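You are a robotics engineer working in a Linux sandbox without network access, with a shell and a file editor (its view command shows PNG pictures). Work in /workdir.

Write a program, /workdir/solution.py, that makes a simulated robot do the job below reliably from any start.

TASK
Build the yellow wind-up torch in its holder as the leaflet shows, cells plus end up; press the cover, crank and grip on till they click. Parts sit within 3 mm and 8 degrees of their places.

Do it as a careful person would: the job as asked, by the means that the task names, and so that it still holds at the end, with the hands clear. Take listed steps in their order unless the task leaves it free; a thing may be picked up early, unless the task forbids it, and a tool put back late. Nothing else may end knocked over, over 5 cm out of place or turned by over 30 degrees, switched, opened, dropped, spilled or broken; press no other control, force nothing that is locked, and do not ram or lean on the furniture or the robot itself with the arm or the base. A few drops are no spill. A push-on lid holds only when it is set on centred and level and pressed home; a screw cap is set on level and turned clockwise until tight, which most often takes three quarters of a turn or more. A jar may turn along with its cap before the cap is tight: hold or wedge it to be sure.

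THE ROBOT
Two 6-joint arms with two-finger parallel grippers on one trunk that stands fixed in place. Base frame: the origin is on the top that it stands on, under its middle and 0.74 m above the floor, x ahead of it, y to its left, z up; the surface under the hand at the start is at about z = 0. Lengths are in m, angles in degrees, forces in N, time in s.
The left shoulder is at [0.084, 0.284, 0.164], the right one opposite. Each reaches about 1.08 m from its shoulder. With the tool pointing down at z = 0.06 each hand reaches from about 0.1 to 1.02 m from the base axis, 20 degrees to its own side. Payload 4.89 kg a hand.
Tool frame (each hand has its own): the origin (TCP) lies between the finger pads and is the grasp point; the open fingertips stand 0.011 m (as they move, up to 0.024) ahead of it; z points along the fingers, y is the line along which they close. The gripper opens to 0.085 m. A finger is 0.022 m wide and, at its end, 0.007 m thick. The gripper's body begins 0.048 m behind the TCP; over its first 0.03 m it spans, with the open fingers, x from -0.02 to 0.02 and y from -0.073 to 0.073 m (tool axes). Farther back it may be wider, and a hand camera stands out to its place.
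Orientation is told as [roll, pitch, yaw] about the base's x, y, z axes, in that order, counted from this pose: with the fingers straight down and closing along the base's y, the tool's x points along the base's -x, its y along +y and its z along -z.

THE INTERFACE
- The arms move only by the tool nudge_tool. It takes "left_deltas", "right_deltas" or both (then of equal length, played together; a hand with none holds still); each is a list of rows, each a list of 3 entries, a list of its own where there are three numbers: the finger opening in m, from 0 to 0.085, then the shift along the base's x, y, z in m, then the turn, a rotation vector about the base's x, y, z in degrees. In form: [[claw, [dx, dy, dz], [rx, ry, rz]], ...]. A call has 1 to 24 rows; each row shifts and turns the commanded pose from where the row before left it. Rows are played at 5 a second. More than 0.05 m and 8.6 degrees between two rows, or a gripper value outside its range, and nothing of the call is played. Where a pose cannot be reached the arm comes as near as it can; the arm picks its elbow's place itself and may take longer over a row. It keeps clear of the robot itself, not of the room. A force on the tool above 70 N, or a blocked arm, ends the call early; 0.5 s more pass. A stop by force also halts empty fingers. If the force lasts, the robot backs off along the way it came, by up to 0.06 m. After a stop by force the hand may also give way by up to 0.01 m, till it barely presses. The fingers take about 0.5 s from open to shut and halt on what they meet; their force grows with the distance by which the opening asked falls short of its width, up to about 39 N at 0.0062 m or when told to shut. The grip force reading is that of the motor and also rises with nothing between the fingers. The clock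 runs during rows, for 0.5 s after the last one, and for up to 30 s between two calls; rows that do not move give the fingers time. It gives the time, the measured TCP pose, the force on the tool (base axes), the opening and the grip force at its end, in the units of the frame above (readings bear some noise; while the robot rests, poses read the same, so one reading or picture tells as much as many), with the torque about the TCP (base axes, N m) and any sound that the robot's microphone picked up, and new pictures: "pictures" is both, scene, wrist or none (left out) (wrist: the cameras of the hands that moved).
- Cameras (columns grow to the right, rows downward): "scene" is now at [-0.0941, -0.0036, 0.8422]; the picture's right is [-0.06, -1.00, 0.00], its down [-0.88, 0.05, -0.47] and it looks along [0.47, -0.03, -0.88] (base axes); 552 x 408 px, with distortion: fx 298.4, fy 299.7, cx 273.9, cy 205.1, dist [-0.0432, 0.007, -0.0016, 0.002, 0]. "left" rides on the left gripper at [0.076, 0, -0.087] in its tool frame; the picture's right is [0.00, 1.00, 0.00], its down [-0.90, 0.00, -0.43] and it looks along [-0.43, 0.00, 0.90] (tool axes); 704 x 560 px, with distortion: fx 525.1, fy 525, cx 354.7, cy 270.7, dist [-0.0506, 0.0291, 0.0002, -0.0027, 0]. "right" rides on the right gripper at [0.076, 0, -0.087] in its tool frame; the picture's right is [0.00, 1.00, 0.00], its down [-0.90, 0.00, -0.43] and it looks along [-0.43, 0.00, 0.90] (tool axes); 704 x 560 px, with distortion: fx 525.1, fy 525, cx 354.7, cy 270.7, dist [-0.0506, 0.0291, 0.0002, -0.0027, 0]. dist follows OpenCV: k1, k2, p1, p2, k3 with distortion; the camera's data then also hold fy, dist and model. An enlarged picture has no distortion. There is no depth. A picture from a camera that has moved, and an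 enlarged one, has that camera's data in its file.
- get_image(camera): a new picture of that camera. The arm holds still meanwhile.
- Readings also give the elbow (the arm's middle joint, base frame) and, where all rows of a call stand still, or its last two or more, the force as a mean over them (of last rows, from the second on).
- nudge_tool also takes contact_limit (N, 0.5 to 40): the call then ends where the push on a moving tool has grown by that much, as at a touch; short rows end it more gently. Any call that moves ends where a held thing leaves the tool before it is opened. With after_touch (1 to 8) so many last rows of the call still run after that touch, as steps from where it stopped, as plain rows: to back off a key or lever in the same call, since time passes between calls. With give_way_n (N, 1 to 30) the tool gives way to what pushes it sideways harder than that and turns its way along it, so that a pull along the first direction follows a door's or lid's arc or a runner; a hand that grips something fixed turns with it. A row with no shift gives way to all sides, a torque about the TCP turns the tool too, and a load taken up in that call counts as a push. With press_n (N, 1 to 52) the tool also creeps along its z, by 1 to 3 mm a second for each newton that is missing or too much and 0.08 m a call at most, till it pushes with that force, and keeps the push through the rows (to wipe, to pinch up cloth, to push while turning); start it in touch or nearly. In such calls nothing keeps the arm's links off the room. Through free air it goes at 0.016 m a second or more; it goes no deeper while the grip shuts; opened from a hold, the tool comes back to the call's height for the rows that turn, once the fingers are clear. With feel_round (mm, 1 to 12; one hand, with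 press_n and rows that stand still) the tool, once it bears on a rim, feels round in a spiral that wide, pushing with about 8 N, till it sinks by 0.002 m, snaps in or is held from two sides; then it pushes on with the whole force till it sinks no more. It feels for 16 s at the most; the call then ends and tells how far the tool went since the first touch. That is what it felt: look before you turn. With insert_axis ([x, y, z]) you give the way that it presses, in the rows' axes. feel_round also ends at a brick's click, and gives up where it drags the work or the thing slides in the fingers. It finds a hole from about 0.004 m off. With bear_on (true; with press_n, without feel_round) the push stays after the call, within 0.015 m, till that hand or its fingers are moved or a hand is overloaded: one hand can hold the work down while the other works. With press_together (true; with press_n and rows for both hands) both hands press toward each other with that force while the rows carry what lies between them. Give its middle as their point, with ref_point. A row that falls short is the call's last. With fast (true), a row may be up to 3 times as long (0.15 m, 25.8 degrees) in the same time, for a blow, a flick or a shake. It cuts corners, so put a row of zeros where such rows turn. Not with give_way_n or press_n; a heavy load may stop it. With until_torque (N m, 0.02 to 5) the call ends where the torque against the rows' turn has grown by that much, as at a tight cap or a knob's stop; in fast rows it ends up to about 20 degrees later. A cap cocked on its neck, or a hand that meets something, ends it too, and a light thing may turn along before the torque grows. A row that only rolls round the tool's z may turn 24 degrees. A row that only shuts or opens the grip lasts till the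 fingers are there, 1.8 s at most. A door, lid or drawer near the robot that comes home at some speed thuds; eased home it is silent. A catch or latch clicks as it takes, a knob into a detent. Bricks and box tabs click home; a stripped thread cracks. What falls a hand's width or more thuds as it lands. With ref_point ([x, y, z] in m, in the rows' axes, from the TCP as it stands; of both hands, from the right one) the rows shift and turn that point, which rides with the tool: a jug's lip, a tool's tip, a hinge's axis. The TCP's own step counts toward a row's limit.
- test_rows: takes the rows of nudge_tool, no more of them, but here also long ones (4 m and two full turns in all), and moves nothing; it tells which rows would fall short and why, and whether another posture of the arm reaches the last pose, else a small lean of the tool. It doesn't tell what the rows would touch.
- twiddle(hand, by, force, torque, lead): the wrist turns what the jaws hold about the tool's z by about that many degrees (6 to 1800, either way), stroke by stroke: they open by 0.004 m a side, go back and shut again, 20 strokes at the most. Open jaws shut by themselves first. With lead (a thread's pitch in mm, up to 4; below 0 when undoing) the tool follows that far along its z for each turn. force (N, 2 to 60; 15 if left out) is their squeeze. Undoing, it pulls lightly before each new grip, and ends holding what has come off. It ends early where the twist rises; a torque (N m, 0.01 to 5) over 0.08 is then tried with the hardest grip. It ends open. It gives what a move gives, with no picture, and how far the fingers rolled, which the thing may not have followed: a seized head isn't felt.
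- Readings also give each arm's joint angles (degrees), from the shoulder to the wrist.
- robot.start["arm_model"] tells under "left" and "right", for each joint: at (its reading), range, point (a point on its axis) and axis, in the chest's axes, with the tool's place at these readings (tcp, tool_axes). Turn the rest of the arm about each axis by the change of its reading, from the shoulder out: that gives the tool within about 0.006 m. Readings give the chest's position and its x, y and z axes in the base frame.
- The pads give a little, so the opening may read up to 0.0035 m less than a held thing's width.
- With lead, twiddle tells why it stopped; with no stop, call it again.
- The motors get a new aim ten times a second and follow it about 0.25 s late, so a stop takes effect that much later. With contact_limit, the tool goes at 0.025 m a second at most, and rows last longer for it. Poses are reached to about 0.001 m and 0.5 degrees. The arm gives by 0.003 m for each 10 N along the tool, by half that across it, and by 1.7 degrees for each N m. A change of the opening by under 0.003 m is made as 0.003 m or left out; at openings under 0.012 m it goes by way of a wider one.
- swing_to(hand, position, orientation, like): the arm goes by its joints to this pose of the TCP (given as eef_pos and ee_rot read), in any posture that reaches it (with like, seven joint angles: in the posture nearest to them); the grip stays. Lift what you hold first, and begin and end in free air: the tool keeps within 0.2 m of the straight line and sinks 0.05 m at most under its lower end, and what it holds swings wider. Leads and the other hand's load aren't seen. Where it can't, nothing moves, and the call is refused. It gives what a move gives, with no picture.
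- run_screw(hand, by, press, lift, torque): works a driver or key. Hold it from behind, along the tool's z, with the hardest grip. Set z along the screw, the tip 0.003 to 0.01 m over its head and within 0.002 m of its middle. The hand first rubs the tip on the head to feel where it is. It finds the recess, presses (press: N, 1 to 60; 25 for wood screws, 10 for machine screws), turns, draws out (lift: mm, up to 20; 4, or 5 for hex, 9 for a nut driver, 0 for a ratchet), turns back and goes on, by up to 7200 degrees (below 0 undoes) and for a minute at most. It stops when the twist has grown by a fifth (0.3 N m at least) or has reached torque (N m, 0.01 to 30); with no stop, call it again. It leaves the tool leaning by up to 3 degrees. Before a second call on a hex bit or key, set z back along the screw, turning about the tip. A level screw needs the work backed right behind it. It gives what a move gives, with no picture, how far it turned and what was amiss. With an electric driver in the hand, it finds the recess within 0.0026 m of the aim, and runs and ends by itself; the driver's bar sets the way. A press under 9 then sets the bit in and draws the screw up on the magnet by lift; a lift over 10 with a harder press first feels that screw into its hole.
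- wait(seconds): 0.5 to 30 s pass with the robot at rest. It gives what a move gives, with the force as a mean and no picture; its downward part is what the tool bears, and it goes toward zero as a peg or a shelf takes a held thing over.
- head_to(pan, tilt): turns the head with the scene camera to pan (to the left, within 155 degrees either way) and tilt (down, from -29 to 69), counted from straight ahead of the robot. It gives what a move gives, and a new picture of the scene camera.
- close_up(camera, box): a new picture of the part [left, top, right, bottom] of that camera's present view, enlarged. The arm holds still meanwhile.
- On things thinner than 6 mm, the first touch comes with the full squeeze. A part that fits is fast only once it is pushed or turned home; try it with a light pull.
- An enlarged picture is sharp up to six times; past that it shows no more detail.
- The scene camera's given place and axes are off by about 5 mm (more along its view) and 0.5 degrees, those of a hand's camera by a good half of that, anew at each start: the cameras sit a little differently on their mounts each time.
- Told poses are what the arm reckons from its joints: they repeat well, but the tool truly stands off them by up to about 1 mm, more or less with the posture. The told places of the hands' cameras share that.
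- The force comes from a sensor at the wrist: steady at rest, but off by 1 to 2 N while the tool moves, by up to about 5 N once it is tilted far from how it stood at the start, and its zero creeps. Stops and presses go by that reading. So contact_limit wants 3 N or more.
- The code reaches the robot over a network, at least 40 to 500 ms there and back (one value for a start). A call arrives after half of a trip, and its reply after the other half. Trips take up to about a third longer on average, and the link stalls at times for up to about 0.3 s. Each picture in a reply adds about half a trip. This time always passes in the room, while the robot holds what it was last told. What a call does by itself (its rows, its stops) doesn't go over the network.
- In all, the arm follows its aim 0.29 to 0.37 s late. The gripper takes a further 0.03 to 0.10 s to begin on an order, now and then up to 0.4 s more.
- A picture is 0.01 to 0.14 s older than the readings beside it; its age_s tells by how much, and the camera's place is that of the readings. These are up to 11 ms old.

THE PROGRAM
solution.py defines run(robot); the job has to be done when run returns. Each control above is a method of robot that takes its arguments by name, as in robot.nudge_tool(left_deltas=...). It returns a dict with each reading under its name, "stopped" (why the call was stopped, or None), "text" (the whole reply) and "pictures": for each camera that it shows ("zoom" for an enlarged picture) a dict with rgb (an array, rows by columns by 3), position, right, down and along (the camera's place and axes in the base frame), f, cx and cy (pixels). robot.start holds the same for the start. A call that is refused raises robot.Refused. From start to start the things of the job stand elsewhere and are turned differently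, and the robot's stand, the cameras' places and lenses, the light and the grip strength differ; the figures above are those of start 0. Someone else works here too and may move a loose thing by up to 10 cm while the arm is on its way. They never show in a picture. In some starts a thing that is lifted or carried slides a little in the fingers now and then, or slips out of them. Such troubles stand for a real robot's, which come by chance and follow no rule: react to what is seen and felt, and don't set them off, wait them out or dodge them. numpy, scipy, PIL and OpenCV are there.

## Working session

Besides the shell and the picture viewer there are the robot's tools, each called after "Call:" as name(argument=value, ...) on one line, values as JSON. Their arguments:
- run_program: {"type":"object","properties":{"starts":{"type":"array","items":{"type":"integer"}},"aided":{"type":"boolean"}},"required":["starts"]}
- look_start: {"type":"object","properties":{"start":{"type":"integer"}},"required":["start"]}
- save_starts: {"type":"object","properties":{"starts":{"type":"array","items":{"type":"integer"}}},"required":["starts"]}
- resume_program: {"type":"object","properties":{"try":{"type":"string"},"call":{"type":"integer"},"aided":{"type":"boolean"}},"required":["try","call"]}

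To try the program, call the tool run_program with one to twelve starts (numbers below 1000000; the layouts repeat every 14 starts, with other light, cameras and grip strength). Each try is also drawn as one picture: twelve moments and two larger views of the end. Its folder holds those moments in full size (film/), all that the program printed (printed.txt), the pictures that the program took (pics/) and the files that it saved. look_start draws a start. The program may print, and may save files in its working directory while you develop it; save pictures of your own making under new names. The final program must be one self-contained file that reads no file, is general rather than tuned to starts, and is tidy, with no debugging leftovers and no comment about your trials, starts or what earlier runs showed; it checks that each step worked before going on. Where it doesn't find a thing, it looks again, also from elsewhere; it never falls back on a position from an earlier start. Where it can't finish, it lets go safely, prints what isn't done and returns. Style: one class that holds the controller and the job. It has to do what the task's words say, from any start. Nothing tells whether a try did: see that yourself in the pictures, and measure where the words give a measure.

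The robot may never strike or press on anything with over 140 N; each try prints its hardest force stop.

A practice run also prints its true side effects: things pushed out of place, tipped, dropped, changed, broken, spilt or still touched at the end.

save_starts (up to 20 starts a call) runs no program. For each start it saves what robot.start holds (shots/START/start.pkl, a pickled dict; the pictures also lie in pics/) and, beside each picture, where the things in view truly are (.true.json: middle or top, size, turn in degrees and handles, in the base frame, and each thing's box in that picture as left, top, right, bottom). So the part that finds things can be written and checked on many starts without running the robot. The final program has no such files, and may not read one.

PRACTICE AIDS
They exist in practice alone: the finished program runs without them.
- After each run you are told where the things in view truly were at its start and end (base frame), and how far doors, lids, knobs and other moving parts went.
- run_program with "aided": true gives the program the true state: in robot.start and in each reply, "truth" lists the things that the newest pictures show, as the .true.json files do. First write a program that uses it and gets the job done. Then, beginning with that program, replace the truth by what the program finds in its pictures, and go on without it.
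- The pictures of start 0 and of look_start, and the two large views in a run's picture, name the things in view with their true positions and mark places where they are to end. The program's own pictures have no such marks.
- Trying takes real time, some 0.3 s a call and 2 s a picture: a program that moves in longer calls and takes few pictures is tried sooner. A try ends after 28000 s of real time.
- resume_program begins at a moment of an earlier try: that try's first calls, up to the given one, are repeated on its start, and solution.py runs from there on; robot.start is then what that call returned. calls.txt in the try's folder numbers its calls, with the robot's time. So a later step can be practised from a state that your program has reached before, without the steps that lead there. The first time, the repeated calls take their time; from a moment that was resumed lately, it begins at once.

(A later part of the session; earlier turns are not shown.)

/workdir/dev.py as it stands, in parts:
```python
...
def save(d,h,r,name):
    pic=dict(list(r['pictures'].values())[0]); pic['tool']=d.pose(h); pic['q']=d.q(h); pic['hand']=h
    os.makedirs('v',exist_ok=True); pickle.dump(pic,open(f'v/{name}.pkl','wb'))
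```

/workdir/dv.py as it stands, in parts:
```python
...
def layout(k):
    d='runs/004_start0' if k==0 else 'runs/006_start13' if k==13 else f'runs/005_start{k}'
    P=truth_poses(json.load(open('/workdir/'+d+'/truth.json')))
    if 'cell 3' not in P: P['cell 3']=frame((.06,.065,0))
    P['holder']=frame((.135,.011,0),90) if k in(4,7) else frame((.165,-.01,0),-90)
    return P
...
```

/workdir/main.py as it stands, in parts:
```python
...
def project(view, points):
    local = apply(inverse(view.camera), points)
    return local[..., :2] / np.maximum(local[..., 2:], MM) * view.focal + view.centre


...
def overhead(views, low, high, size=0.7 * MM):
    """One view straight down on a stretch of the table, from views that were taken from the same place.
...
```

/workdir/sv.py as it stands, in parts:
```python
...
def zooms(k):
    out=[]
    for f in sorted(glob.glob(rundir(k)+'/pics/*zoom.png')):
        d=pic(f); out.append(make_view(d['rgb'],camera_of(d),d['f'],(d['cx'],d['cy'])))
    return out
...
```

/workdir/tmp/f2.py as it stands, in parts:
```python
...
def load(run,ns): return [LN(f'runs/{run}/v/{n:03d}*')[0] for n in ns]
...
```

```bash
cd /workdir; cat src/45_survey.py src/60_motion.py src/70_seeing.py src/80_job.py
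```

```text
# Finding things anywhere on the table.

def overhead(views, low, high, size=0.7 * MM):
    """One view straight down on a stretch of the table, from views that were taken from the same place.
    Its tints are brightness, redness and blueness, as logarithms of their ratios to the table's."""
    camera = frame(views[0].camera[:3, 3], roll=180)
    x, y = np.meshgrid(np.arange(low[0], high[0], size), np.arange(high[1], low[1], -size))
    rgb, inside = np.zeros((*x.shape, 3), np.uint8), np.zeros(x.shape)
    for view in views:
        view = coarsened(view, frame(view.camera[:3, 3] * (1, 1, 0)), 0.7 * size / MM)
        pixels = project(view, np.dstack([x, y, 0 * x]))
        margin = np.minimum(pixels, np.array(view.rgb.shape[1::-1]) - 1 - pixels).min(axis=2)
        rgb[margin > inside] = sample(view.rgb, pixels)[margin > inside]
        inside = np.maximum(inside, margin)
    rgb[inside <= 0] = np.median(rgb[inside > 0], axis=0)
    view = make_view(rgb, camera, camera[2, 3] / size, ((camera[0, 3] - low[0]) / size, (high[1] - camera[1, 3]) / size))
    logs = np.log(cv2.GaussianBlur(rgb.astype(np.float32), (0, 0), 0.8) + 12)
    logs -= np.median(logs[inside > 0], axis=0)
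    view.tints = np.dstack([logs.mean(axis=2), logs[..., 0] - logs[..., 1], logs[..., 2] - logs[..., 1]])
    view.free = ndimage.binary_erosion(inside > 0, iterations=3)
    return view


def silhouette(view, triangles, margin=0.0):
    """The pixels that some triangles cover, widened by a margin (m)."""
    mask = np.zeros(view.rgb.shape[:2], np.uint8)
    for corners in np.rint(project(view, triangles)).clip(-9999, 9999).astype(np.int32):
        cv2.fillConvexPoly(mask, corners, 1)
    return cv2.distanceTransform(1 - mask, cv2.DIST_L2, 3) <= margin * view.focal / view.camera[2, 3]


def hide(view, triangles, margin):
    """Marks something as known: it may hide other things, and none of them is looked for there."""
    view.hidden = [*view.hidden, triangles]
    view.free &= ~silhouette(view, triangles, margin)


def likeness(view, entry):
    return np.exp(-(((view.tints - entry.tint[0]) / entry.tint[1]) ** 2).sum(axis=2) / 2)


def guesses(view, entry, count=6):
    """Rough poses of a thing at the spots of an overhead view where its colour is strongest."""
    length, middle = (entry.high - entry.low)[:2].max(), (entry.high + entry.low) / 2
    span = length * view.focal / view.camera[2, 3]
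    cue = likeness(view, entry) * view.free
    if entry.tint[0][1:] @ entry.tint[0][1:] < 0.02:
        cue *= cv2.dilate(edge_maps(view).max(axis=0), np.ones((5, 5))) ** 3
    cue = cv2.GaussianBlur(cue, (0, 0), span / 4)
    peaks = np.argwhere((cue == ndimage.maximum_filter(cue, int(0.7 * span))) & (cue > 0.03))
    for peak in sorted(peaks, key=lambda peak: -cue[tuple(peak)])[:count]:
        spot = frame(back_project(view, peak[::-1], middle[2]) * (1, 1, 0))
        yaws = turns_of(entry, entry.period / 2, max(1.5 * MM, length / 45))
        poses = [pose @ frame(-middle * (1, 1, 0)) for pose in turned(spot, yaws)]
        yield search(coarsened(view, spot, length / MM / 70), entry.rough, poses, length / 4 + 4 * MM)[0]


def recognise(view, entry, poses, spread=LEVEL):
    """The first of some rough poses, made exact, at which a thing's edges and colour are there; else None."""
    half_turn = frame((entry.low + entry.high) * (1, 1, 0), 180)
    for pose in poses:
        ways = [pose, pose @ half_turn] if entry.period == 360 else [pose]
        pose, score = max((match(view, entry, way, 4 * MM, 3, spread) for way in ways), key=lambda fit: fit[1])
        covered = silhouette(view, apply(pose, entry.rough.triangles))
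        seen = covered & view.free
        if DEBUG: print('      ', mmm(pose), '%.2f' % score, '%.2f' % (seen.sum() / max(1, covered.sum())), '%.2f' % likeness(view, entry)[seen].mean() if seen.any() else 0)
        if seen.sum() > 0.2 * covered.sum() and score > 0.45 and likeness(view, entry)[seen].mean() > 0.3:
            return pose
    return None


class TorchBuilder:
    """Finds the parts, plans the arms' motions and carries out the leaflet's steps."""

    def __init__(self, robot):
        self.robot = robot
        self.reading = robot.start
        self.opening = {hand: FULL_OPENING for hand in HANDS}
        self.hand = None
        self.furniture = []
        self.random = np.random.default_rng(0)
        self.lenses = robot.start["pictures"]
        self.mounts = {hand: inverse(self.pose(hand)) @ camera_of(self.lenses[hand]) for hand in HANDS}
        self.calibrated = set()
        self.poses = {}
        self.built = []
        self.held = self.in_hand = None

    # Readings

    def pose(self, hand=None):
        hand = hand or self.hand
        roll, pitch, yaw = self.reading[hand + "_ee_rot"]
        return frame(self.reading[hand + "_eef_pos"], yaw, pitch, roll)

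    def joints(self, hand):
        return np.delete(self.reading[hand + "_joint angles"], 2)

    def state(self):
        return state_from_joints(self.hand, self.joints(self.hand))

    def flipped(self):
        return self.joints(self.hand)[4] < 0

    def force(self):
        return np.array(self.reading[self.hand + "_contact_force"])

    def width(self):
        return self.reading[self.hand + "_gripper_width"]

    # Planning

    def obstacles(self, hand, other_joints=PARKED):
        other = HANDS[hand == "left"]
        foot = ARM_BASE * MIRROR[other]
        result = fixed_obstacles() + self.furniture
        result += [rod(foot * (1, 1, 0), foot * (1, 1, 1.45), 0.062, 0.006)]
        for start, end, radius in arm_links(other, other_joints)[0]:
            extra = 0.7 * radius * unit(end[0] - start[0])
            result.append(rod(start[0] - extra, end[0] + extra, radius, 0.008))
        tool = arm_links(other, other_joints)[1][0]
        result.append(slab(tool @ frame((-0.035, 0, 0.06)), (0.16, 0.15, 0.17), 0.03, 0.01))
        return result

    def clearance(self, hand, states, obstacles, low, spheres):
        """For each state the least gap between arm and obstacles; the low ones count for the hand only."""
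        joints = joints_from_states(hand, states)
        gaps = np.full(len(joints), -1.0)
        valid = ~np.isnan(joints[:, 0])
        if valid.any():
            capsules, poses = arm_links(hand, joints[valid])
            arm, arm_radii = capsule_spheres(capsules)
            tool = np.einsum("nij,mj->nmi", poses[:, :3, :3], spheres[:, :3]) + poses[:, None, :3, 3]
            centres, radii = np.hstack([arm, tool]), np.hstack([arm_radii, spheres[:, 3]])
            foot = ARM_BASE * MIRROR[hand]
            low = [*low, rod(foot * (1, 1, 0), foot * (1, 1, 1.45), 0.062, 0.006)]
            low += [rod(ARM_BASE * m * (1, 1, 0), ARM_BASE * m * (1, 1, 0.25), 0.076, 0.004) for m in MIRROR.values()]
            outer = (slab_distances(obstacles, centres).min(axis=2) - radii).min(axis=1)
            lower = (slab_distances(low, centres[:, 35:]).min(axis=2) - radii[35:]).min(axis=1)
            own = np.linalg.norm(centres[:, 35:, None] - arm[:, None, :14], axis=3)
            own = (own - radii[35:, None] - arm_radii[:14]).min(axis=(1, 2)) - 0.008
            gaps[valid] = np.minimum(np.minimum(outer, lower), own)
        return gaps

    @staticmethod
    def steps_between(start, end):
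        change = np.abs(end - start)
        count = max(np.linalg.norm(change[:3]) / 0.012, change[3:5].max() / 2.5, change[5] / 7, 1)
        return np.linspace(start, end, int(np.ceil(count)) + 1)[1:]

    def route(self, goal, is_free, samples):
        """Corner states of a free path from the present state, found by two trees growing together."""
        weights = np.array([1, 1, 1, 0.005, 0.005, 0.0012])
        start = self.state()

        def reach(source, target):
            steps = self.steps_between(source, target)
            done = 0
            for first in range(0, len(steps), 12):
                free = is_free(steps[first:first + 12])
                done += int(np.argmin(np.append(free, False)))
                if not free.all():
                    break
            return done == len(steps), steps[done - 1] if done else None

        if reach(start, goal)[0]:
            return [goal]
        trees = [[[start]], [[goal]]]
        for turn, target in enumerate(samples):
            joined = []
            for tree in trees[::1 if turn % 2 else -1]:
                branch = min(tree, key=lambda path: np.linalg.norm((path[-1] - target) * weights))
                arrived, last = reach(branch[-1], target)
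                if last is None:
                    break
                tree.append(branch + [last])
                target = last
                joined.append(arrived)
            if len(joined) == 2 and joined[1]:
                path = trees[0][-1] + trees[1][-1][-2::-1]
                corners, index = [], 0
                while index < len(path) - 1:
                    index = next(k for k in range(len(path) - 1, index, -1)
                                 if k == index + 1 or reach(path[index], path[k])[0])
                    corners.append(path[index])
                return corners
        return None

    # Moving

    def nudge(self, rows, **options):
        """Plays rows of (shift, turn) with the present opening; ends at the first stop."""
        rows = [[float(self.opening[self.hand]), [float(v) for v in shift], [float(v) for v in turn]]
                for shift, turn in rows]
        for first in range(0, len(rows), 24):
            self.reading = self.robot.nudge_tool(**{self.hand + "_deltas": rows[first:first + 24]}, **options)
            if self.reading["stopped"]:
                break
        return self.reading["stopped"]

    @staticmethod
    def rows_along(poses, step=0.04):
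        rows = []
        for pose, following in zip(poses, poses[1:]):
            shift, turn = difference(pose, following)
            count = int(np.ceil(max(np.linalg.norm(shift) / step, np.linalg.norm(turn) / 8, 1e-6)))
            rows += [(shift / count, turn / count)] * count
        return rows

    def move(self, goal, step=0.04, **options):
        return self.nudge(self.rows_along([self.pose(), goal], step), **options)

    def rest(self, seconds=0.5):
        self.reading = self.robot.wait(seconds=seconds)

    def swing(self, hand, joints):
        pose = arm_links(hand, joints)[1][0]
        self.reading = self.robot.swing_to(
            hand=hand, position=pose[:3, 3].tolist(), like=np.insert(joints, 2, 0).tolist(),
            orientation=Rotation.from_matrix(pose[:3, :3]).as_euler("xyz", degrees=True).tolist())
        if self.reading["stopped"]:
            raise RuntimeError(f"the {hand} arm was stopped: {self.reading['stopped']}")

    def swing_through(self, hand, waypoints):
        for joints in waypoints:
            start = self.joints(hand)
            change = np.abs(joints - start)
            count = int(np.ceil(max(change[4] / 61, change[:4].max() / 75, 1e-6)))
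            for step in np.linspace(start, joints, count + 1)[1:]:
                self.swing(hand, step)

    def park_both(self):
        for hand in HANDS:
            self.swing_through(hand, [np.array([20, 0, 40, 40, 90, 0.0]), PARKED])

    def park(self):
        if self.hand:
            self.leave_table()
            self.swing_through(self.hand, [PARKED])
            self.hand = None

    def leave_table(self):
        way = WAY_OUT[self.flipped()]
        if not self.travel_to_state(state_from_joints(self.hand, way[-1])):
            raise RuntimeError(f"the {self.hand} arm found no way back from the table")
        self.swing_through(self.hand, way[-2::-1])

    def use_arm(self, hand, flipped):
        """Brings an arm over the table in the given posture, after parking the other one."""
        if hand == self.hand and flipped == self.flipped():
            return
        if hand == self.hand:
            self.leave_table()
        else:
            self.park()
            self.hand = hand
            self.swing_through(hand, WAY_OUT[flipped][:1])
        self.swing_through(hand, WAY_OUT[flipped][1:])

    def travel(self, goal):
        return self.travel_to_state(state_from_pose(self.hand, goal, self.flipped()))

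    def travel_to_state(self, goal):
        """Takes the working hand to a state along a free path; tells whether it got there."""
        hand, start = self.hand, self.state()
        obstacles, low = self.obstacles(hand), self.low_obstacles()
        spheres = np.vstack([hand_spheres(self.opening[hand]), self.load_spheres()])
        gaps = self.clearance(hand, [start, goal], obstacles, low, spheres)
        if gaps[1] < -0.004:
            return False
        least = min(0, *(gaps - 0.001))
        level = (180, -90) if self.flipped() else (0, 90)
        samples = self.random.uniform([-0.04, -0.34, 0.085, 0, 0, -170], [0.34, 0.34, 0.14, 0, 0, 170], (250, 6))
        leans = np.array([level, level, start[3:5], goal[3:5]])
        samples[:, 3:5] = leans[self.random.integers(4, size=len(samples))]
        corners = self.route(goal, lambda states: self.clearance(hand, states, obstacles, low, spheres) >= least,
                             samples)
        if corners is None:
            return False
        states = [start]
        for corner in corners:
            steps = self.steps_between(states[-1], corner)
            stride = 1 if abs(corner[5] - states[-1][5]) > 4 * len(steps) else 2
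            states += [*steps[::-stride][::-1], corner]
        poses = arm_links(hand, joints_from_states(hand, states[1:]))[1]
        if self.nudge(self.rows_along([self.pose(), *poses])):
            return False
        shift, turn = difference(self.pose(), poses[-1])
        return np.linalg.norm(shift) < 0.004 and np.linalg.norm(turn) < 2

    def glide(self, goal, step=0.04, **options):
        """Moves straight to a pose and trims what is left over; tells whether it got there."""
        if self.nudge(self.rows_along([self.pose(), goal], step) + [STILL], **options):
            return False
        for _ in range(2):
            shift, turn = difference(self.pose(), goal)
            if np.linalg.norm(shift) > 4 * MM or np.linalg.norm(turn) > 3:
                return False
            shift, turn = on_grid(shift, SHIFT_GRID), on_grid(turn, TURN_GRID)
            if not shift.any() and not turn.any():
                break
            if self.nudge([(shift, turn), STILL], **options):
                return False
        return True

    def aim(self, goal, point):
        """Leans the hand by a hair, so that a point of it comes to lie plumb with where a pose would have it."""
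        (x, y, _), lever = apply(goal, point) - apply(self.pose(), point), -(self.pose()[:3, :3] @ point)[2]
        turn = np.clip(on_grid(np.degrees([y / lever, -x / lever, 0]), TURN_GRID), -1, 1)
        if turn.any():
            self.nudge([(np.zeros(3), turn), STILL])

    def lower(self, depth, limit, step=MM):
        """Goes straight down by up to depth, till the push has grown by limit; tells whether it met something."""
        return bool(self.nudge([(-step * UP, np.zeros(3))] * max(1, round(depth / step)) + [STILL], contact_limit=limit))

    def rise(self, height, step=0.02):
        return self.move(moved(self.pose(), height * UP), step)

    def set_fingers(self, opening):
        self.opening[self.hand] = min(opening, FULL_OPENING)
        self.nudge([STILL] * 3)

    # Seeing with the hands' cameras

    def look(self, points, ignore=()):
        """A close-up of some points by the working hand's camera; other known things may hide parts of it."""
        camera = self.pose() @ self.mounts[self.hand]
        view = enlarge(self.robot, self.hand, self.lenses[self.hand], camera, points)
        view.hidden = [apply(self.pose(), finger_triangles(self.width()))]
        for name in self.poses:
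            pose = self.pose_of(name)
            if name not in ignore and np.linalg.norm(pose[:2, 3] - np.mean(points, axis=0)[:2]) < 0.16:
                view.hidden.append(apply(pose, KINDS[name].rough.triangles))
        return view

    def pose_of(self, name):
        return self.pose() @ self.in_hand if name == self.held else self.poses[name]

    def locate(self, name, reach, turn=0.0, spread=LEVEL):
        """Looks for a thing within reach (m) and turn (degrees) of where it is thought to be."""
        pose = self.pose_of(name)
        view = self.look(apply(pose, corners_of(name, reach + 2 * MM)), [name])
        pose, score = match(view, name, pose, reach, turn, spread)
        self.note(view, name, pose, score)
        return pose, score, view

    def calibrate(self):
        """Finds how the working hand's camera sits on its mount, from views of the holder all round."""
        views, fits = [], []
        for yaw, height in ((0, 0.11), (90, 0.13), (150, 0.12), (-150, 0.12), (-90, 0.13), (180, 0.1)):
            if self.travel(frame(self.poses["holder"][:3, 3] + (0, 0, height), yaw) @ frame((-0.025, 0, 0))):
                self.rest()
                pose, score, view = self.locate("holder", 0.016, 2, (4, 4, 4, 0.5, 0.5, 2))
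                if score > 0.3:
                    views.append(view)
                    fits.append(pose)
        if len(views) < 3:
            raise RuntimeError(f"the {self.hand} hand's camera does not see the holder")
        holder, change = fit_mount(views, KINDS["holder"].shape, fits)
        self.say("mount", change, "holder", holder)
        self.mounts[self.hand] = self.mounts[self.hand] @ change
        self.calibrated.add(self.hand)
        self.shift_assembly("holder", holder)

    def shift_assembly(self, name, pose):
        """Takes a new sighting of the holder, or of a part in it, as one of all that is built so far."""
        change = pose @ inverse(self.poses[name])
        for member in ["holder", *self.built]:
            self.poses[member] = change @ self.poses[member]


    # Choosing how to hold a part

    def low_obstacles(self, ignore=()):
        """The table and the boxes round the things on it."""
        obstacles = [slab(frame((0.15, 0, -0.05)), (2, 2, 0.1))]
        for name, pose in self.poses.items():
            if name != self.held and name not in ignore:
                low, high = KINDS[name].low, KINDS[name].high
                obstacles.append(slab(pose @ frame((low + high) / 2), high - low, 0, 4 * MM))
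        return obstacles

    def load_spheres(self):
        if not self.held:
            return np.zeros((0, 4))
        low, high = KINDS[self.held].low, KINDS[self.held].high
        axes = [np.linspace(a + 0.003, b - 0.003, int((b - a) / 0.025) + 2) for a, b in zip(low, high)]
        points = apply(self.in_hand, list(itertools.product(*axes)))
        return np.column_stack([points, np.full(len(points), 0.004)])

    def finger_gaps(self, name, hands, narrowest, widest):
        """For poses of the hand, the least gap between the fingers and the other things."""
        middle = hands[0][:3, 3]
        points = np.vstack([apply(pose, KINDS[other].cloud) for other, pose in self.poses.items() if other != name])
        floor = min(hand[2, 3] for hand in hands) - tip_depth(narrowest) - 0.012
        points = points[(np.linalg.norm(points[:, :2] - middle[:2], axis=1) < 0.07 + widest / 2) & (points[:, 2] > floor)]
        return np.array([finger_distances(apply(inverse(hand), points), narrowest, widest).min(initial=0.01)
                         for hand in hands])

    def arm_gaps(self, hand, flipped, poses, opening, rise):
        """For poses of the hand, the arm's least gap there and on the way up from there, and its states."""
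        states = [state_from_pose(hand, pose @ frame((0, 0, lift)), flipped) for pose in poses for lift in (0, rise / 2, rise)]
        gaps = self.clearance(hand, states, self.obstacles(hand), [], hand_spheres(opening))
        return gaps.reshape(-1, 3).min(axis=1), np.array(states[::3])

    @staticmethod
    def grasp_pose(hold, yaw, tilt):
        """The hand's pose in a part's frame; a leaning hand holds it near the pads' lower corner."""
        corner = 0.007 * np.clip(tilt / 20, -1, 1)
        rise = (0.011 - abs(corner)) * abs(np.sin(np.radians(tilt)))
        return frame((hold.x, 0, hold.height + rise), yaw, tilt) @ frame((-corner, 0, tip_depth(hold.width)))

    def plans(self, name, goals, tilts=(0,)):
        """Ways to take a part and to set it at one of some goals, the best first."""
        entry, result = KINDS[name], []
        for hold, tilt in itertools.product(entry.holds, tilts):
            yaws = range(0, 360, 10) if hold.yaw is None else (hold.yaw, hold.yaw + 180)
            grasps = [self.grasp_pose(hold, yaw, tilt) for yaw in yaws]
            wide, loose = hold.width + TAKING_PLAY, hold.width + LEAVING_PLAY
            ends = [([self.poses[name] @ grasp for grasp in grasps], wide, HOVER)]
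            ends += [([goal @ grasp for grasp in grasps], loose, HOVER) for goal in goals]
            gaps = [self.finger_gaps(name, poses, hold.width, opening) for poses, opening, _ in ends]
            for hand, flipped in itertools.product(HANDS, (False, True)):
                costs = []
                for (poses, opening, rise), near in zip(ends, gaps):
                    far, states = self.arm_gaps(hand, flipped, poses, opening, rise)
                    cost = 12 * np.exp(-near / (1.2 * MM)) + 4 * np.exp(-far / 0.008) + (states[:, 5] / 150) ** 4
                    costs.append(np.where((near > 0.3 * MM) & (far > 0), cost, np.inf))
                change = 1.5 * flipped + 2 * (hand != self.hand or flipped != self.flipped()) + abs(tilt) / 10
                for i, (k, goal) in itertools.product(range(len(grasps)), enumerate(goals, 1)):
                    j = costs[k].argmin() if hold.yaw is None else i
                    cost = costs[0][i] + costs[k][j] + change + 0.3 * entry.holds.index(hold)
                    if np.isfinite(cost):
                        result.append(SimpleNamespace(cost=cost, hand=hand, flipped=flipped, hold=hold, grasp=grasps[i],
                                                      goal=goal, release=goal @ grasps[j]))
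        return sorted(result, key=lambda plan: plan.cost)

    def seats(self, name):
        entry = KINDS[name]
        seat = self.poses[entry.host] @ entry.seat
        return [seat, seat @ frame(yaw=180)] if entry.period == 180 else [seat]
```

```bash
cd /workdir; cat dv.py sv.py tmp/s2.py tmp/f3.py tmp/phys2.py tmp/t5.py; cat fitdev.py | head -80
```

```text
import sys; sys.path.insert(0,'/workdir')
import os,pickle,time,glob,json
from fitdev import *
NAMES={'blue gear':'blue gear','bottom case':'case','crank arm':'crank','crank grip':'grip','dynamo':'dynamo','flat lens':'lens','push button':'button','red gear':'red gear','short cell':'cell','switch board':'board','top cover':'cover','triple reflector':'reflector','white gear':'white gear'}
def truth_poses(tr):
    P={}; n=0
    for t in tr:
        k=NAMES.get(t['name'])
        if not k: continue
        if k=='cell': n+=1; k=f'cell {n}'
        T=frame((*t['centre'][:2],t['foot_top_z'][0]),t['yaw'])
        P[k]=T@frame((-.014,0,0)) if k=='crank' else T
    if 'board' in P and 'lens' in P:
        d=P['lens'][:3,3]-P['board'][:3,3]; c=(P['lens'][:3,3]+P['board'][:3,3])/2
        P['rest']=frame((c[0],c[1],0),np.degrees(np.arctan2(d[1],d[0])))
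    return P
def layout(k):
    d='runs/004_start0' if k==0 else 'runs/006_start13' if k==13 else f'runs/005_start{k}'
    P=truth_poses(json.load(open('/workdir/'+d+'/truth.json')))
    if 'cell 3' not in P: P['cell 3']=frame((.06,.065,0))
    P['holder']=frame((.135,.011,0),90) if k in(4,7) else frame((.165,-.01,0),-90)
    return P
def leaf(k):
    if k in (4,7): return [slab(frame((-.085,.03,0),180)@frame(pitch=33)@frame((.1,0,.16)),(.2,.44,.32),0,.008)]
    tr=pickle.load(open(f'/workdir/shots/{k}/start.pkl','rb'))
    t=[t for t in json.load(open(f'/workdir/shots/{k}/pics/000_scene.true.json'))['things'] if t['name']=='leaflet'][0]
    return [slab(frame((*t['centre'][:2],0),t['yaw']+90)@frame((-.0965,0,0),pitch=33)@frame((.1,0,.16)),(.2,.42,.32),0,.008)]
def mmm(T): return '[%.1f %.1f %.1f y%.1f t%.1f]'%(*(T[:3,3]*1000),yaw_of(T),tilt_of(T))
class X(TorchBuilder):
    n=0
    def __init__(s,robot,K=None):
        if not robot.start['pictures']:
            st=robot.start; robot.start=pickle.load(open(f'/workdir/shots/{K}/start.pkl','rb')); super().__init__(robot); robot.start=s.reading=st
        else: super().__init__(robot)
    def note(s,view,name,pose,score):
        import inspect; tag=inspect.stack()[2].function
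        s.n+=1; os.makedirs('v',exist_ok=True); f=f'v/{s.n:03d}_{tag}_{name.replace(" ","")}'
        Image.fromarray(draw(view,[(KINDS[name].shape,pose)],size=480,count=900)).save(f+'.jpg',quality=88)
        pickle.dump(dict(png=cv2.imencode('.png',view.rgb)[1],camera=view.camera,focal=view.focal,centre=view.centre,hidden=[np.float32(h) for h in view.hidden],name=name,pose=pose,tool=s.pose() if s.hand else None,score=score),open(f+'.pkl','wb'))
        s.say(f'  {s.n} {tag} {name} score {score:.2f}',pose)
    def say(s,*a):
        t=' '.join(mmm(x) if isinstance(x,np.ndarray) and x.shape==(4,4) else str(np.round(x,2)) if isinstance(x,(np.ndarray,float)) else str(x) for x in a)
        open('log.txt','a').write(f'{s.reading["clock"]:.0f} {t}\n')
    def keep(s,tag):
        d={k:v for k,v in s.__dict__.items() if k not in('robot','reading','lenses')}; d['clock']=s.reading['clock']
        pickle.dump(d,open(f'state_{tag.replace(" ","")}.pkl','wb'))
    def load(s,f): s.__dict__.update(pickle.load(open(f,'rb')))
def which_layout(robot):
    P=truth_poses(robot.start['truth']) ; best=[]
    for k in range(14):
        L=layout(k); best.append(np.mean([np.linalg.norm(P[n][:2,3]-L[n][:2,3]) for n in P if n in L and not n.startswith('cell')] or [9]))
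    return int(np.argmin(best))
from dv import *
def rundir(k): return '/workdir/runs/004_start0' if k==0 else '/workdir/runs/006_start13' if k==13 else f'/workdir/runs/005_start{k}'
def pic(f):
    d=json.load(open(f[:-4]+'.json')); d['rgb']=np.array(Image.open(f).convert('RGB')); return d
def zooms(k):
    out=[]
    for f in sorted(glob.glob(rundir(k)+'/pics/*zoom.png')):
        d=pic(f); out.append(make_view(d['rgb'],camera_of(d),d['f'],(d['cx'],d['cy'])))
    return out
def mosaic(views,z=.008,res=.001):
    x,y=np.meshgrid(np.arange(.40,-.08,-res),np.arange(.38,-.38,-res),indexing='ij'); P=np.stack([x,y,0*x+z],-1)
    im=np.zeros((*x.shape,3),np.uint8); best=np.zeros(x.shape)
    for v in views:
        px=project(v,P); m=np.minimum(px,np.array(v.rgb.shape[1::-1])-px).min(-1); w=m>best
        im[w]=sample(v.rgb,px)[w]; best=np.maximum(best,m)
    return im
def top(k):
    return overhead(zooms(k),(-.07,-.43),(.40,.43))
def corrected(k):
    v=top(k); L=layout(k); H=L['holder']
    p,s=match(v,'holder',H,.025,3,(5,5,10,.01,.01,2)); 
    if k in(4,7): H=frame((.1354,.01,0),90)
    return v,p,s,L
import sys; sys.path.insert(0,'/workdir')
import fitdev
from sv import *
fitdev.DEBUG=len(sys.argv)>1
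for k in [int(a) for a in sys.argv[1:]] or range(14):
    t=time.time(); Z=zooms(k); L=layout(k); v=overhead(Z,(-.07,-.43),(.40,.43))
    E=KINDS['holder']; H=recognise(v,E,guesses(v,E),(3,3,8,.02,.02,2))
    c,sc=match(v,KINDS['cover'],moved(L['cover'],H[:3,3]*(0,0,1)),.025,3,LEVEL); d=c[:3,3]-L['cover'][:3,3]; d[2]=H[2,3]
    v.camera=moved(v.camera,-d); H=moved(H,-d)
    hide(v,ROBOT_SHAPE.triangles,.004); hide(v,apply(H,E.rough.triangles),.002); P={}; o=[]
    for n in LOOKING_ORDER:
        E=KINDS[n]
        if fitdev.DEBUG: print(n)
        first=[P['rest']@s for s in SLOTS] if n in('board','lens') and 'rest' in P else []
        p=recognise(v,E,itertools.chain(first,guesses(v,E)))
        if p is None: o.append(n+' MISSING'); continue
        P[n]=p
        if n!='rest': hide(v,apply(p,E.rough.triangles),.002)
        if n=='lens': hide(v,apply(P['rest'],KINDS['rest'].rough.triangles),.002)
        T=min([L[m] for m in L if m[:4]==n[:4]],key=lambda T:np.linalg.norm(T[:2,3]-p[:2,3])); e=np.linalg.norm(T[:2,3]-p[:2,3])*1000; dy=wrapped(yaw_of(p)-yaw_of(T),E.period) if E.period else 0
        if e>3 or abs(dy)>3: o.append(f'{n} {e:.0f}mm {dy:.0f}deg')
    print(k,mmm(H),'%.0fs'%(time.time()-t),o)
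import sys; sys.path.insert(0,'/workdir'); sys.path.insert(0,'/workdir/tmp')
from dv import *
from f2 import SETS,load
def calib(V,F):
    hand=F.d['tool']; mount=inverse(hand)@F.d['camera']; F.camera=F.d['camera']; S=pads_shape(F.d['score'])
    P=search(coarsened(F,hand,.2),S,[hand@frame((0,0,z*MM)) for z in range(-7,8)],.007)[0]
    P=refine([F],S,P,(2,2,2,.5,.5,.5),(6,4,3,2)); sc=support([F],S,P)
    pads=inverse(F.camera)@P; told=mount; mount=moved(mount,-(mount@pads)[:3,3])
    H=V[0].d['pose']; H=frame((H[0,3]+.004,H[1,3]-.005,0),yaw_of(H)+1)
    for it in range(2):
        si=[]; ss=[]
        for v in V:
            v.camera=v.d['tool']@mount
            p,s=match(v,'holder',H,.012 if it==0 else .002,2 if it==0 else 0,(3,3,2,.7,.7,2)); si.append((v.d['tool'],inverse(v.camera)@p)); ss.append(round(float(s),2))
        mount,H=fit_mount(told,pads,si)
    return mount,H,sc,ss,pads
for run,hs,fs in SETS:
    V=load(run,hs); F=load(run,fs)[2]
    m,H,sc,ss,pads=calib(V,F); print(run,mmm(H),'pads %.2f'%sc,mmm(m@pads),ss)
    for sub in (slice(0,None,2),slice(1,None,2),slice(0,None,4),slice(2,None,3),slice(3,6)):
        m2,H2,sc,ss,_=calib(V[sub],F); D=m2@inverse(m)
        print('   ',len(ss),mmm(H2),[np.round((apply(D,p)-p)*1000,2) for p in (np.array([0,0,-.025]),np.array([0,0,-.075]))])
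import sys; sys.path.insert(0,'/workdir')
from dv import *
K=9
class Y(X):
    def err(s,goal,point=(0,0,0)):
        sh,t=difference(s.pose(),goal); return f'err {np.round(sh*1000,2)} {np.round(t,2)} point {np.round((apply(goal,point)-apply(s.pose(),point))*1000,2)}'
    def extra(s):
        known=('left_','right_','chest','head','clock','pictures','text','truth')
        return {k:v for k,v in s.reading.items() if not k.startswith(known) and v}
    def step(s,name):
        s.keep(name); entry=KINDS[name]
        plan=s.plans(name,s.seats(name))[0]
        s.use_arm(plan.hand,plan.flipped)
        if s.hand not in s.calibrated: s.calibrate()
        s.say('==',name,plan.hand,plan.flipped)
        s.opening[s.hand]=plan.hold.width+TAKING_PLAY
        up=frame((0,0,HOVER))
        assert s.travel(s.poses[name]@plan.grasp@up)
        s.rest()
        s.poses[name]=s.locate(name,0.008,6)[0]
        goal=s.poses[name]@plan.grasp
        s.glide(goal@frame((0,0,0.025))); s.glide(goal,0.004,contact_limit=6); s.say(s.err(goal),s.reading['stopped'])
        s.set_fingers(0); s.say('width',s.width(),s.reading[s.hand+'_grasp_force'],s.force())
        p,score,view=s.locate(name,0.003,3)
        s.held=name; s.in_hand=inverse(s.pose())@p; s.say('in hand',s.in_hand,'free',inverse(s.pose())@settle(view,name,p,FREE)[0])
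        s.rise(0.012,0.004); s.say('lifted',s.force(),s.extra())
        s.move(s.pose()@up)
        k=int(np.argmin([np.abs(g-plan.goal).sum() for g in s.seats(name)]))
        rel=inverse(plan.goal)@plan.release
        top=max(apply(s.poses[n],corners_of(n))[:,2].max() for n in ['holder']+s.built)
        seat=s.seats(name)[k]
        rise=top+0.012-seat[2,3]
        assert s.travel(moved(seat@rel,UP*rise)),s.reading['stopped']
        s.rest()
        p,score,view=s.locate(name,0.003,2)
        s.in_hand=inverse(s.pose())@p; s.say('in hand',s.in_hand,'free',inverse(s.pose())@settle(view,name,p,FREE)[0])
        ref='holder' if name in('case','cover') else 'cover' if 'cover' in s.built else 'case'
        h,score,view=s.locate(ref,0.003,1); s.say('free',settle(view,ref,h,FREE)[0]); s.shift_assembly(ref,h)
        seat=s.seats(name)[k]
        if not entry.period: seat=seat@frame(yaw=yaw_of(inverse(seat)@s.pose_of(name)))
        goal=seat@inverse(s.in_hand); pt=s.in_hand[:3,3]
        s.glide(moved(goal,UP*rise)); above=moved(goal,UP*(entry.entry+0.003)); s.glide(above,0.005,contact_limit=6); s.say(s.err(above,pt),s.reading['stopped'])
        if entry.high[0]<.03: s.aim(above,pt); s.say(s.err(above,pt))
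        log=[]
        for i in range(int(entry.entry/MM)+(26 if entry.clicks else 9)):
            s.nudge([(-UP*MM,np.zeros(3))]); d=(s.pose()[:3,3]-goal[:3,3])*1000; f=s.force()
            log.append('%.1f:%.0f,%.0f,%.0f'%(d[2],*f)+(str(s.extra()) if s.extra() else ''))
            if f[2]>(3 if name=='button' else 10 if not entry.clicks else 48) or s.reading['stopped']: break
        s.say('  ',' '.join(log),s.err(goal,pt))
        if s.force()[2]>4: s.nudge([(UP*s.force()[2]*0.25*MM,np.zeros(3))]); s.say('eased',s.force(),s.err(goal,pt))
        s.held=None; s.poses[name]=seat; s.built.append(name)
        s.set_fingers(plan.hold.width+LEAVING_PLAY)
        s.rise(0.045); s.rest()
        p,score,view=s.locate(name,0.003,2); s.say('seat',inverse(seat)@p,'free',inverse(seat)@settle(view,name,p,FREE)[0])
        if name in('case','board','cover','crank'): s.poses[name]=p
def run(robot):
    b=Y(robot); b.park_both(); b.poses=layout(K); b.furniture=leaf(K)
    for name in STEPS: b.step(name)
    b.keep('end'); b.park()
import sys; sys.path.insert(0,'/workdir')
from dv import *
for k in map(int,sys.argv[1:]):
    b=X(SimpleNamespace(start=pickle.load(open(f'shots/{k}/start.pkl','rb')))); b.poses=layout(k); b.furniture=leaf(k); b.reading=dict(b.reading)
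    out=[]; t0=time.time()
    for name in STEPS:
        p=b.plans(name,b.seats(name))
        if p:
            p=p[0]; b.hand=p.hand; b.reading[p.hand+'_joint angles']=[0,0,0,0,0,-90 if p.flipped else 90,0]
            out.append(f"{name}:{p.hand[0]}{'B' if p.flipped else ''}{p.cost:.1f}")
        else:
            p=b.plans(name,[frame((.26,y,0),a) for y in (.03,-.03) for a in ((0,90) if KINDS[name].period else (0,))],(0,15,-15,30,-30,42,-42))
            out.append(name.upper()+':'+(f"{p[0].hand[0]}{'B' if p[0].flipped else ''}{p[0].cost:.1f}t{tilt_of(p[0].grasp):.0f}" if p else 'NONE'))
        b.poses[name]=b.seats(name)[0]
    print(k,' '.join(out),round(time.time()-t0))
import re,sys,glob,pickle,time
exec(open('/workdir/main.py').read())
np.set_printoptions(precision=3,suppress=True,linewidth=200)
from PIL import Image
def view_of(d,x=None):
    A=np.array([d['right'],d['down'],d['along']],float); U,_,V=np.linalg.svd(A); A=U@V; p=np.array(d['position'],float)
    if x is not None: p=p+A.T@x[:3]; A=Rotation.from_rotvec(x[3:6]).as_matrix()@A
    T=np.eye(4); T[:3,:3]=A.T; T[:3,3]=p; rgb=d['rgb']
    if 'dist' in d and np.any(d['dist']):
        K=np.array([[d['f'],0,d['cx']],[0,d.get('fy',d['f']),d['cy']],[0,0,1.]]); K2=K.copy(); K2[1,1]=d['f']
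        rgb=cv2.undistort(rgb,K,np.array(d['dist'],float),None,K2)
    return make_view(rgb,T,d['f'],(d['cx'],d['cy']))
def LV(pat):
    out=[]
    for f in sorted(glob.glob(pat)):
        xf=f.rsplit('/',1)[0]+'/x.npy'
        v=view_of(pickle.load(open(f,'rb')),np.load(xf) if glob.glob(xf) else None); v.name=f; out.append(v)
    return out
def draw(v,items,crop=True,size=480,flip=True,count=1500):
    im=v.rgb.copy(); allp=[]
    k=2; im=cv2.resize(im,None,fx=k,fy=k,interpolation=cv2.INTER_CUBIC)
    for shape,pose in items:
        m=edge_marks(v,shape,pose,count)
        if not len(m.points): continue
        f=edge_offsets(v,m,pose,3); px=(project(v,f.points)+.5)*k-.5; allp.append(px)
        for p,o,c in zip(px,f.offsets,f.clarity):
            cv2.circle(im,(int(p[0]*16),int(p[1]*16)),16,(0,255,0) if abs(o)<1.2 and c>.3 else (255,0,255),-1,cv2.LINE_AA,4)
    if crop and allp:
        P=np.vstack(allp); c=(P.min(0)+P.max(0))/2; h=(P.max(0)-P.min(0)).max()/2*1.12+8
    else: c=np.array(im.shape[1::-1])/2; h=c.max()
    s=size/(2*h); im=cv2.GaussianBlur(im,(0,0),max(.01,.4/s)) if s<.8 else im
    im=cv2.warpAffine(im,np.array([[s,0,size/2-s*c[0]],[0,s,size/2-s*c[1]]]),(size,size),flags=cv2.INTER_LINEAR)
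    return np.ascontiguousarray(im[::-1,::-1]) if flip else im
def sheet(ims,out='tmp/m.png',cols=4):
    ims=list(ims)
    while len(ims)%cols: ims.append(ims[0]*0)
    Image.fromarray(np.vstack([np.hstack(ims[i:i+cols]) for i in range(0,len(ims),cols)])).save(out)
NUM=re.compile(r'(?<![\w.])(\d+\.\d+)(?![\w.])')
def tune(src,groups,reaches=(8,8,6,6,4,4,3,3,3,2,2),pspread=(2,2,.3,.1,.1,3),sig=0.7,count=1500,jit=0.15):
    """floats in src are tuned. groups: list of [views,pose]. each view gets a small own shift too"""
    names=NUM.findall(src); p0=np.array([float(n) for n in names]); p=p0.copy(); n=len(p)
    def text(p,fmt='%r'):
        it=iter(p); return NUM.sub(lambda m:(fmt%float(next(it))),src)
    def build(p): return eval(text(p,'(%r)'),globals())
    sc=np.array(pspread,float)*np.repeat([MM,np.pi/180],3); nv=sum(len(g[0]) for g in groups)
    N=n+6*len(groups)+2*nv; tot=np.zeros(N)
    for reach in reaches:
        S=build(p); D=[(build(p+np.eye(n)[i]*.01).edges[:,:2]-S.edges[:,:2])/.01 for i in range(n)]
        H=np.eye(N)*5; b=-5*tot; iv=0
        for gi,(vs,T) in enumerate(groups):
            for v in vs:
                m=edge_marks(v,S,T,count)
                if len(m.points):
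                    f=edge_offsets(v,m,T,reach); J=np.zeros((len(m.points),N)); g=f.gain@T[:3,:3]
                    for i in range(n): d=D[i][m.index]; J[:,i]=((d[:,0]+m.share[:,None]*(d[:,1]-d[:,0]))*g).sum(1)*sig
                    J[:,n+6*gi:n+6*gi+6]=twist_gain(f,T)*sc
                    k=n+6*len(groups)+2*iv; J[:,k:k+2]=-(f.gain@v.camera[:3,:2])*jit*MM*0.2
                    H+=J.T@(J*f.weights[:,None]); b+=J.T@(f.offsets*f.weights)
                iv+=1
        st=np.linalg.solve(H,b); tot+=st; p=p+st[:n]*sig; iv=0
        for gi,g in enumerate(groups):
            g[1]=twisted(g[1],st[n+6*gi:n+6*gi+6]*sc)
            for v in g[0]:
                k=n+6*len(groups)+2*iv; v.camera=twisted(v.camera,np.r_[st[k:k+2]*jit*MM*0.2,0,0,0,0]); iv+=1
    S=build(p); print(text(p,'%.2f'))
    for vs,T in groups: print('  at',T[:3,3]*1000,'yaw %.2f tilt %.2f'%(yaw_of(T),tilt_of(T)),'support',np.array([support([v],S,T) for v in vs]))
    return S
A='runs/007_start4/v/'; B='runs/008_start10/v/'
def start(src,vs,pos,yaws=(0,),reach=.006):
    S=eval(src,globals()); T,s=search(vs[0],S,[frame(pos,y) for y in yaws],reach)
    T=refine(vs[:1],S,T,(2,2,0,0,0,3)); T=refine(vs,S,T,(2,2,.3,0,0,3),(12,8,6,4))
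    return [vs,T]
def start(src,vs,pos,yaws=(0,),reach=.004):
    S=eval(src,globals()); T,s=search(vs[0],S,[frame(pos,y) for y in yaws],reach)
    T,s=search(vs[0],S,[frame(T[:3,3],y) for y in yaws],.0015)
    T=refine(vs[:1],S,T,(2,2,0,0,0,3),(3,2)); T=refine(vs,S,T,(2,2,.3,0,0,3),(8,6,4))
    return [vs,T]
ims=[]
def job(src,specs,show=2,jit=.3,**kw):
    g=[start(src,sum([LV(q) for q in p.split()],[]),pos,yaws) for p,pos,yaws in specs]
```

```bash
cd /workdir; cat > tmp/s3.py <<'E'
import sys; sys.path.insert(0,'/workdir')
from sv import *
ims=[]
for k in (0,4):
    v=overhead(zooms(k),(-.2,-.43),(.55,.43),.001); ims.append(np.rot90(v.rgb))
Image.fromarray(np.hstack(ims)).save('tmp/m.png')
E
OMP_NUM_THREADS=1 python tmp/s3.py; ls runs/004_start0/pics runs/014_start9 ; cat runs/004_start0/calls.txt | head -30; cat solution.py
```

```text
runs/004_start0/pics:
000_left.json
000_left.png
000_right.json
000_right.png
000_scene.json
000_scene.png
006_scene.json
006_scene.png
007_zoom.json
007_zoom.png
008_zoom.json
008_zoom.png
009_zoom.json
009_zoom.png
010_zoom.json
010_zoom.png
011_zoom.json
011_zoom.png
012_zoom.json
012_zoom.png

runs/014_start9:
calls.txt
film
film.png
log.txt
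pics
printed.txt
solution.py
state_bluegear.pkl
state_board.pkl
state_button.pkl
state_case.pkl
state_cell1.pkl
state_cell2.pkl
state_cell3.pkl
state_cover.pkl
state_crank.pkl
state_dynamo.pkl
state_end.pkl
state_grip.pkl
state_lens.pkl
state_redgear.pkl
state_reflector.pkl
state_whitegear.pkl
v
1 2.0 s swing_to
2 4.1 s swing_to
3 6.1 s swing_to
4 8.2 s swing_to
5 9.4 s head_to
6 9.6 s close_up
7 9.7 s close_up
8 9.9 s close_up
9 10.1 s close_up
10 10.2 s close_up
11 10.4 s close_up
import sys; sys.path.insert(0,'/workdir')
from dv import *
def run(robot):
    b=X(robot); b.park_both()
    b.reading=robot.head_to(pan=0,tilt=69); robot.start['truth']=b.reading['truth']; K=which_layout(robot); print(K)
    b.poses=layout(K); b.furniture=leaf(K)
    for hand in HANDS:
        b.use_arm(hand,False)
        out=[]
        for yaw in (0,60,120,180,-120,-60):
            for h in (0.06,0.1,0.14):
                if b.travel(frame(b.poses['holder'][:3,3]+(0,0,h),yaw)@frame((-.025,0,0))):
                    b.rest(); pose,score,view=b.locate('holder',.016,2,(4,4,4,.5,.5,2)); out.append((yaw,h,b.n))
        for w in (.085,.06,.04,.02):
            b.set_fingers(w); b.rest()
            view=b.look(apply(b.pose(),finger_triangles(w).reshape(-1,3)*(1,1,0)+[0,0,0]).tolist()+apply(b.pose(),[[0,0,-.026],[0,0,.028]]).tolist()); view.hidden=[]
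            b.note(view,'holder',b.pose(),b.width())
        print(hand,out); b.opening[hand]=.085
        pickle.dump(b.mounts,open('mounts.pkl','wb'))
    b.park()
```

View /workdir/tmp/m.png

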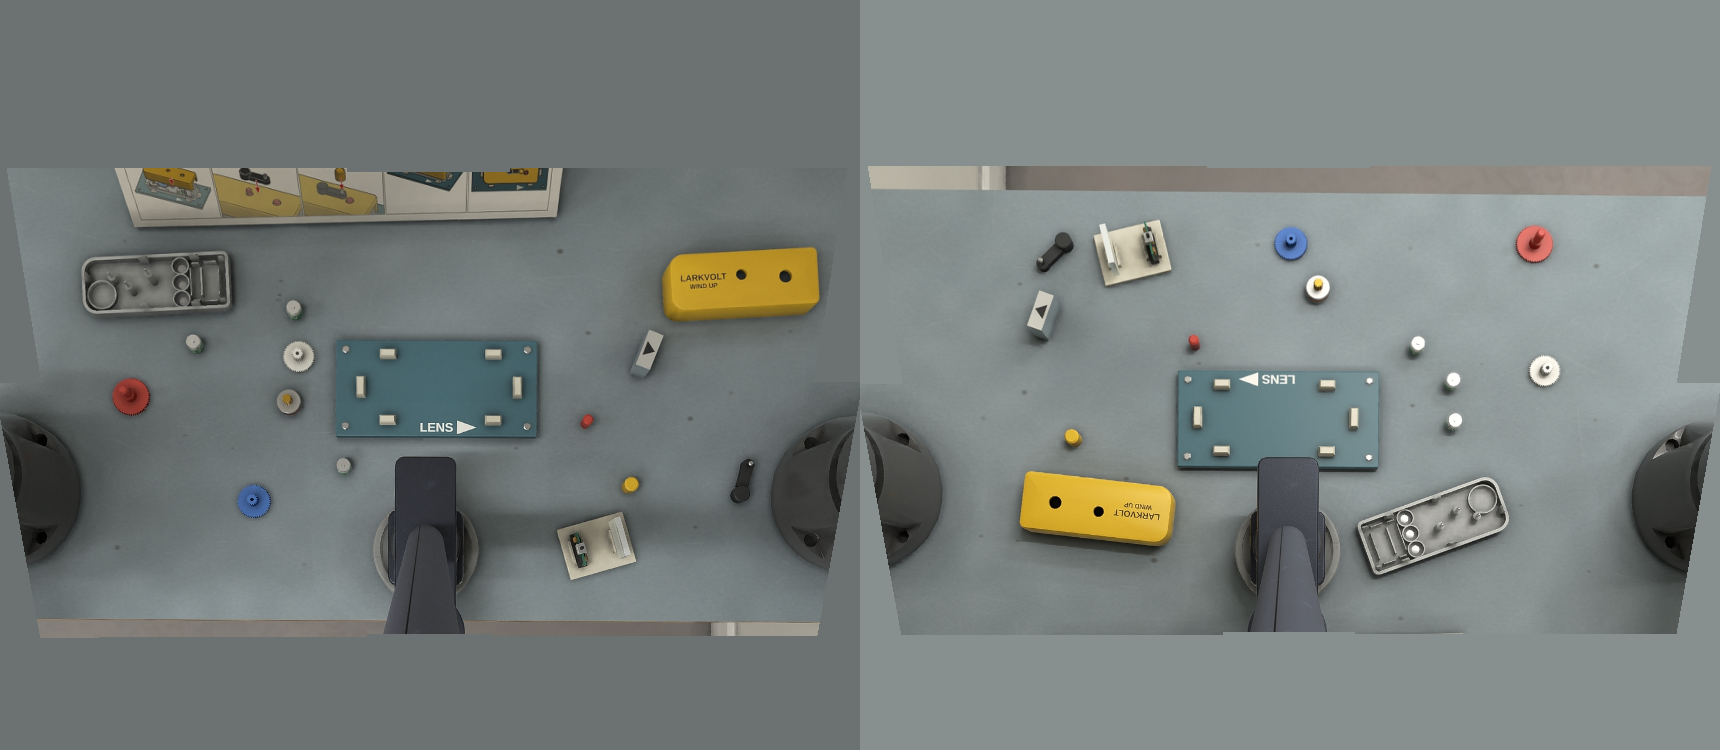

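View /workdir/runs/004_start0/pics/006_scene.png

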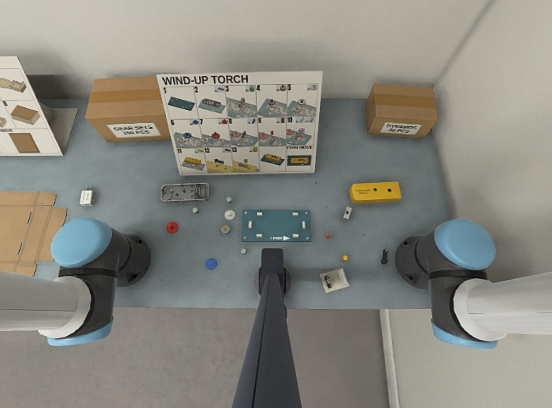

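```bash
cd /workdir; python - <<'E'
import json,glob
for k in (0,1,2,4,7):
    d='runs/004_start0' if k==0 else f'runs/005_start{k}'
    for t in json.load(open(d+'/truth.json')):
        if k==0 and t['name'] not in('short cell',) : print({a:b for a,b in t.items() if a!='box'}) if t['name'] in('leaflet','dynamo','switch board') or 'holder' in t['name'] else print(t['name'])
        if t['name']=='short cell': print(k,{a:b for a,b in t.items() if a!='box'})
E
cat > tmp/s4.py <<'E'
import sys; sys.path.insert(0,'/workdir')
from sv import *
rows=[]
for k in range(14):
    v=overhead(zooms(k),(-.07,-.43),(.40,.43),.0005); L=layout(k); r=[]
    for n in ('dynamo','cell 1','cell 2','cell 3','board','button'):
        c=project(v,L[n][:3,3]+(0,0,.01)); r.append(cv2.getRectSubPix(v.rgb,(110,110),tuple(map(float,c))))
    rows.append(np.vstack(r))
Image.fromarray(np.hstack(rows)).save('tmp/m.png')
E
OMP_NUM_THREADS=1 python tmp/s4.py
```

```text
bottom case
0 {'name': 'short cell', 'centre': [0.087, 0.081, 0.009], 'size': [0.014, 0.014, 0.017], 'yaw': -103.0, 'tilt': 0, 'foot_top_z': [0.0, 0.017]}
0 {'name': 'short cell', 'centre': [0.242, 0.131, 0.009], 'size': [0.014, 0.014, 0.017], 'yaw': -32.0, 'tilt': 0, 'foot_top_z': [0.0, 0.017]}
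0 {'name': 'short cell', 'centre': [0.208, 0.23, 0.009], 'size': [0.014, 0.014, 0.017], 'yaw': 35.0, 'tilt': 0, 'foot_top_z': [0.0, 0.017]}
{'name': 'dynamo', 'centre': [0.151, 0.136, 0.01], 'size': [0.024, 0.024, 0.02], 'yaw': -91.0, 'tilt': 0, 'foot_top_z': [0.0, 0.02]}
white gear
blue gear
red gear
{'name': 'switch board', 'centre': [0.004, -0.151, 0.018], 'size': [0.008, 0.034, 0.028], 'yaw': -74.0, 'tilt': 0, 'foot_top_z': [0.004, 0.032]}
triple reflector
flat lens
top cover
crank arm
crank grip
push button
1 {'name': 'short cell', 'centre': [0.255, 0.081, 0.009], 'size': [0.014, 0.014, 0.017], 'yaw': -89.0, 'tilt': 0, 'foot_top_z': [0.0, 0.017]}
1 {'name': 'short cell', 'centre': [0.169, 0.136, 0.009], 'size': [0.014, 0.014, 0.017], 'yaw': -5.0, 'tilt': 0, 'foot_top_z': [0.0, 0.017]}
1 {'name': 'short cell', 'centre': [0.156, 0.279, 0.009], 'size': [0.014, 0.014, 0.017], 'yaw': 26.0, 'tilt': 0, 'foot_top_z': [0.0, 0.017]}
2 {'name': 'short cell', 'centre': [0.18, 0.164, 0.009], 'size': [0.014, 0.014, 0.017], 'yaw': -23.0, 'tilt': 0, 'foot_top_z': [0.0, 0.017]}
2 {'name': 'short cell', 'centre': [0.277, 0.137, 0.009], 'size': [0.014, 0.014, 0.017], 'yaw': -55.0, 'tilt': 0, 'foot_top_z': [0.0, 0.017]}
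2 {'name': 'short cell', 'centre': [0.193, 0.216, 0.009], 'size': [0.014, 0.014, 0.017], 'yaw': -40.0, 'tilt': 0, 'foot_top_z': [0.0, 0.017]}
4 {'name': 'short cell', 'centre': [0.173, -0.162, 0.009], 'size': [0.014, 0.014, 0.017], 'yaw': 53.0, 'tilt': 0, 'foot_top_z': [0.0, 0.017]}
4 {'name': 'short cell', 'centre': [0.133, -0.164, 0.009], 'size': [0.014, 0.014, 0.017], 'yaw': 138.0, 'tilt': 0, 'foot_top_z': [0.0, 0.017]}
4 {'name': 'short cell', 'centre': [0.209, -0.127, 0.009], 'size': [0.014, 0.014, 0.017], 'yaw': -157.0, 'tilt': 0, 'foot_top_z': [0.0, 0.017]}
7 {'name': 'short cell', 'centre': [-0.033, -0.088, 0.009], 'size': [0.014, 0.014, 0.017], 'yaw': 117.0, 'tilt': 0, 'foot_top_z': [0.0, 0.017]}
7 {'name': 'short cell', 'centre': [0.12, -0.265, 0.009], 'size': [0.014, 0.014, 0.017], 'yaw': -166.0, 'tilt': 0, 'foot_top_z': [0.0, 0.017]}
7 {'name': 'short cell', 'centre': [0.212, -0.107, 0.009], 'size': [0.014, 0.014, 0.017], 'yaw': 125.0, 'tilt': 0, 'foot_top_z': [0.0, 0.017]}
```

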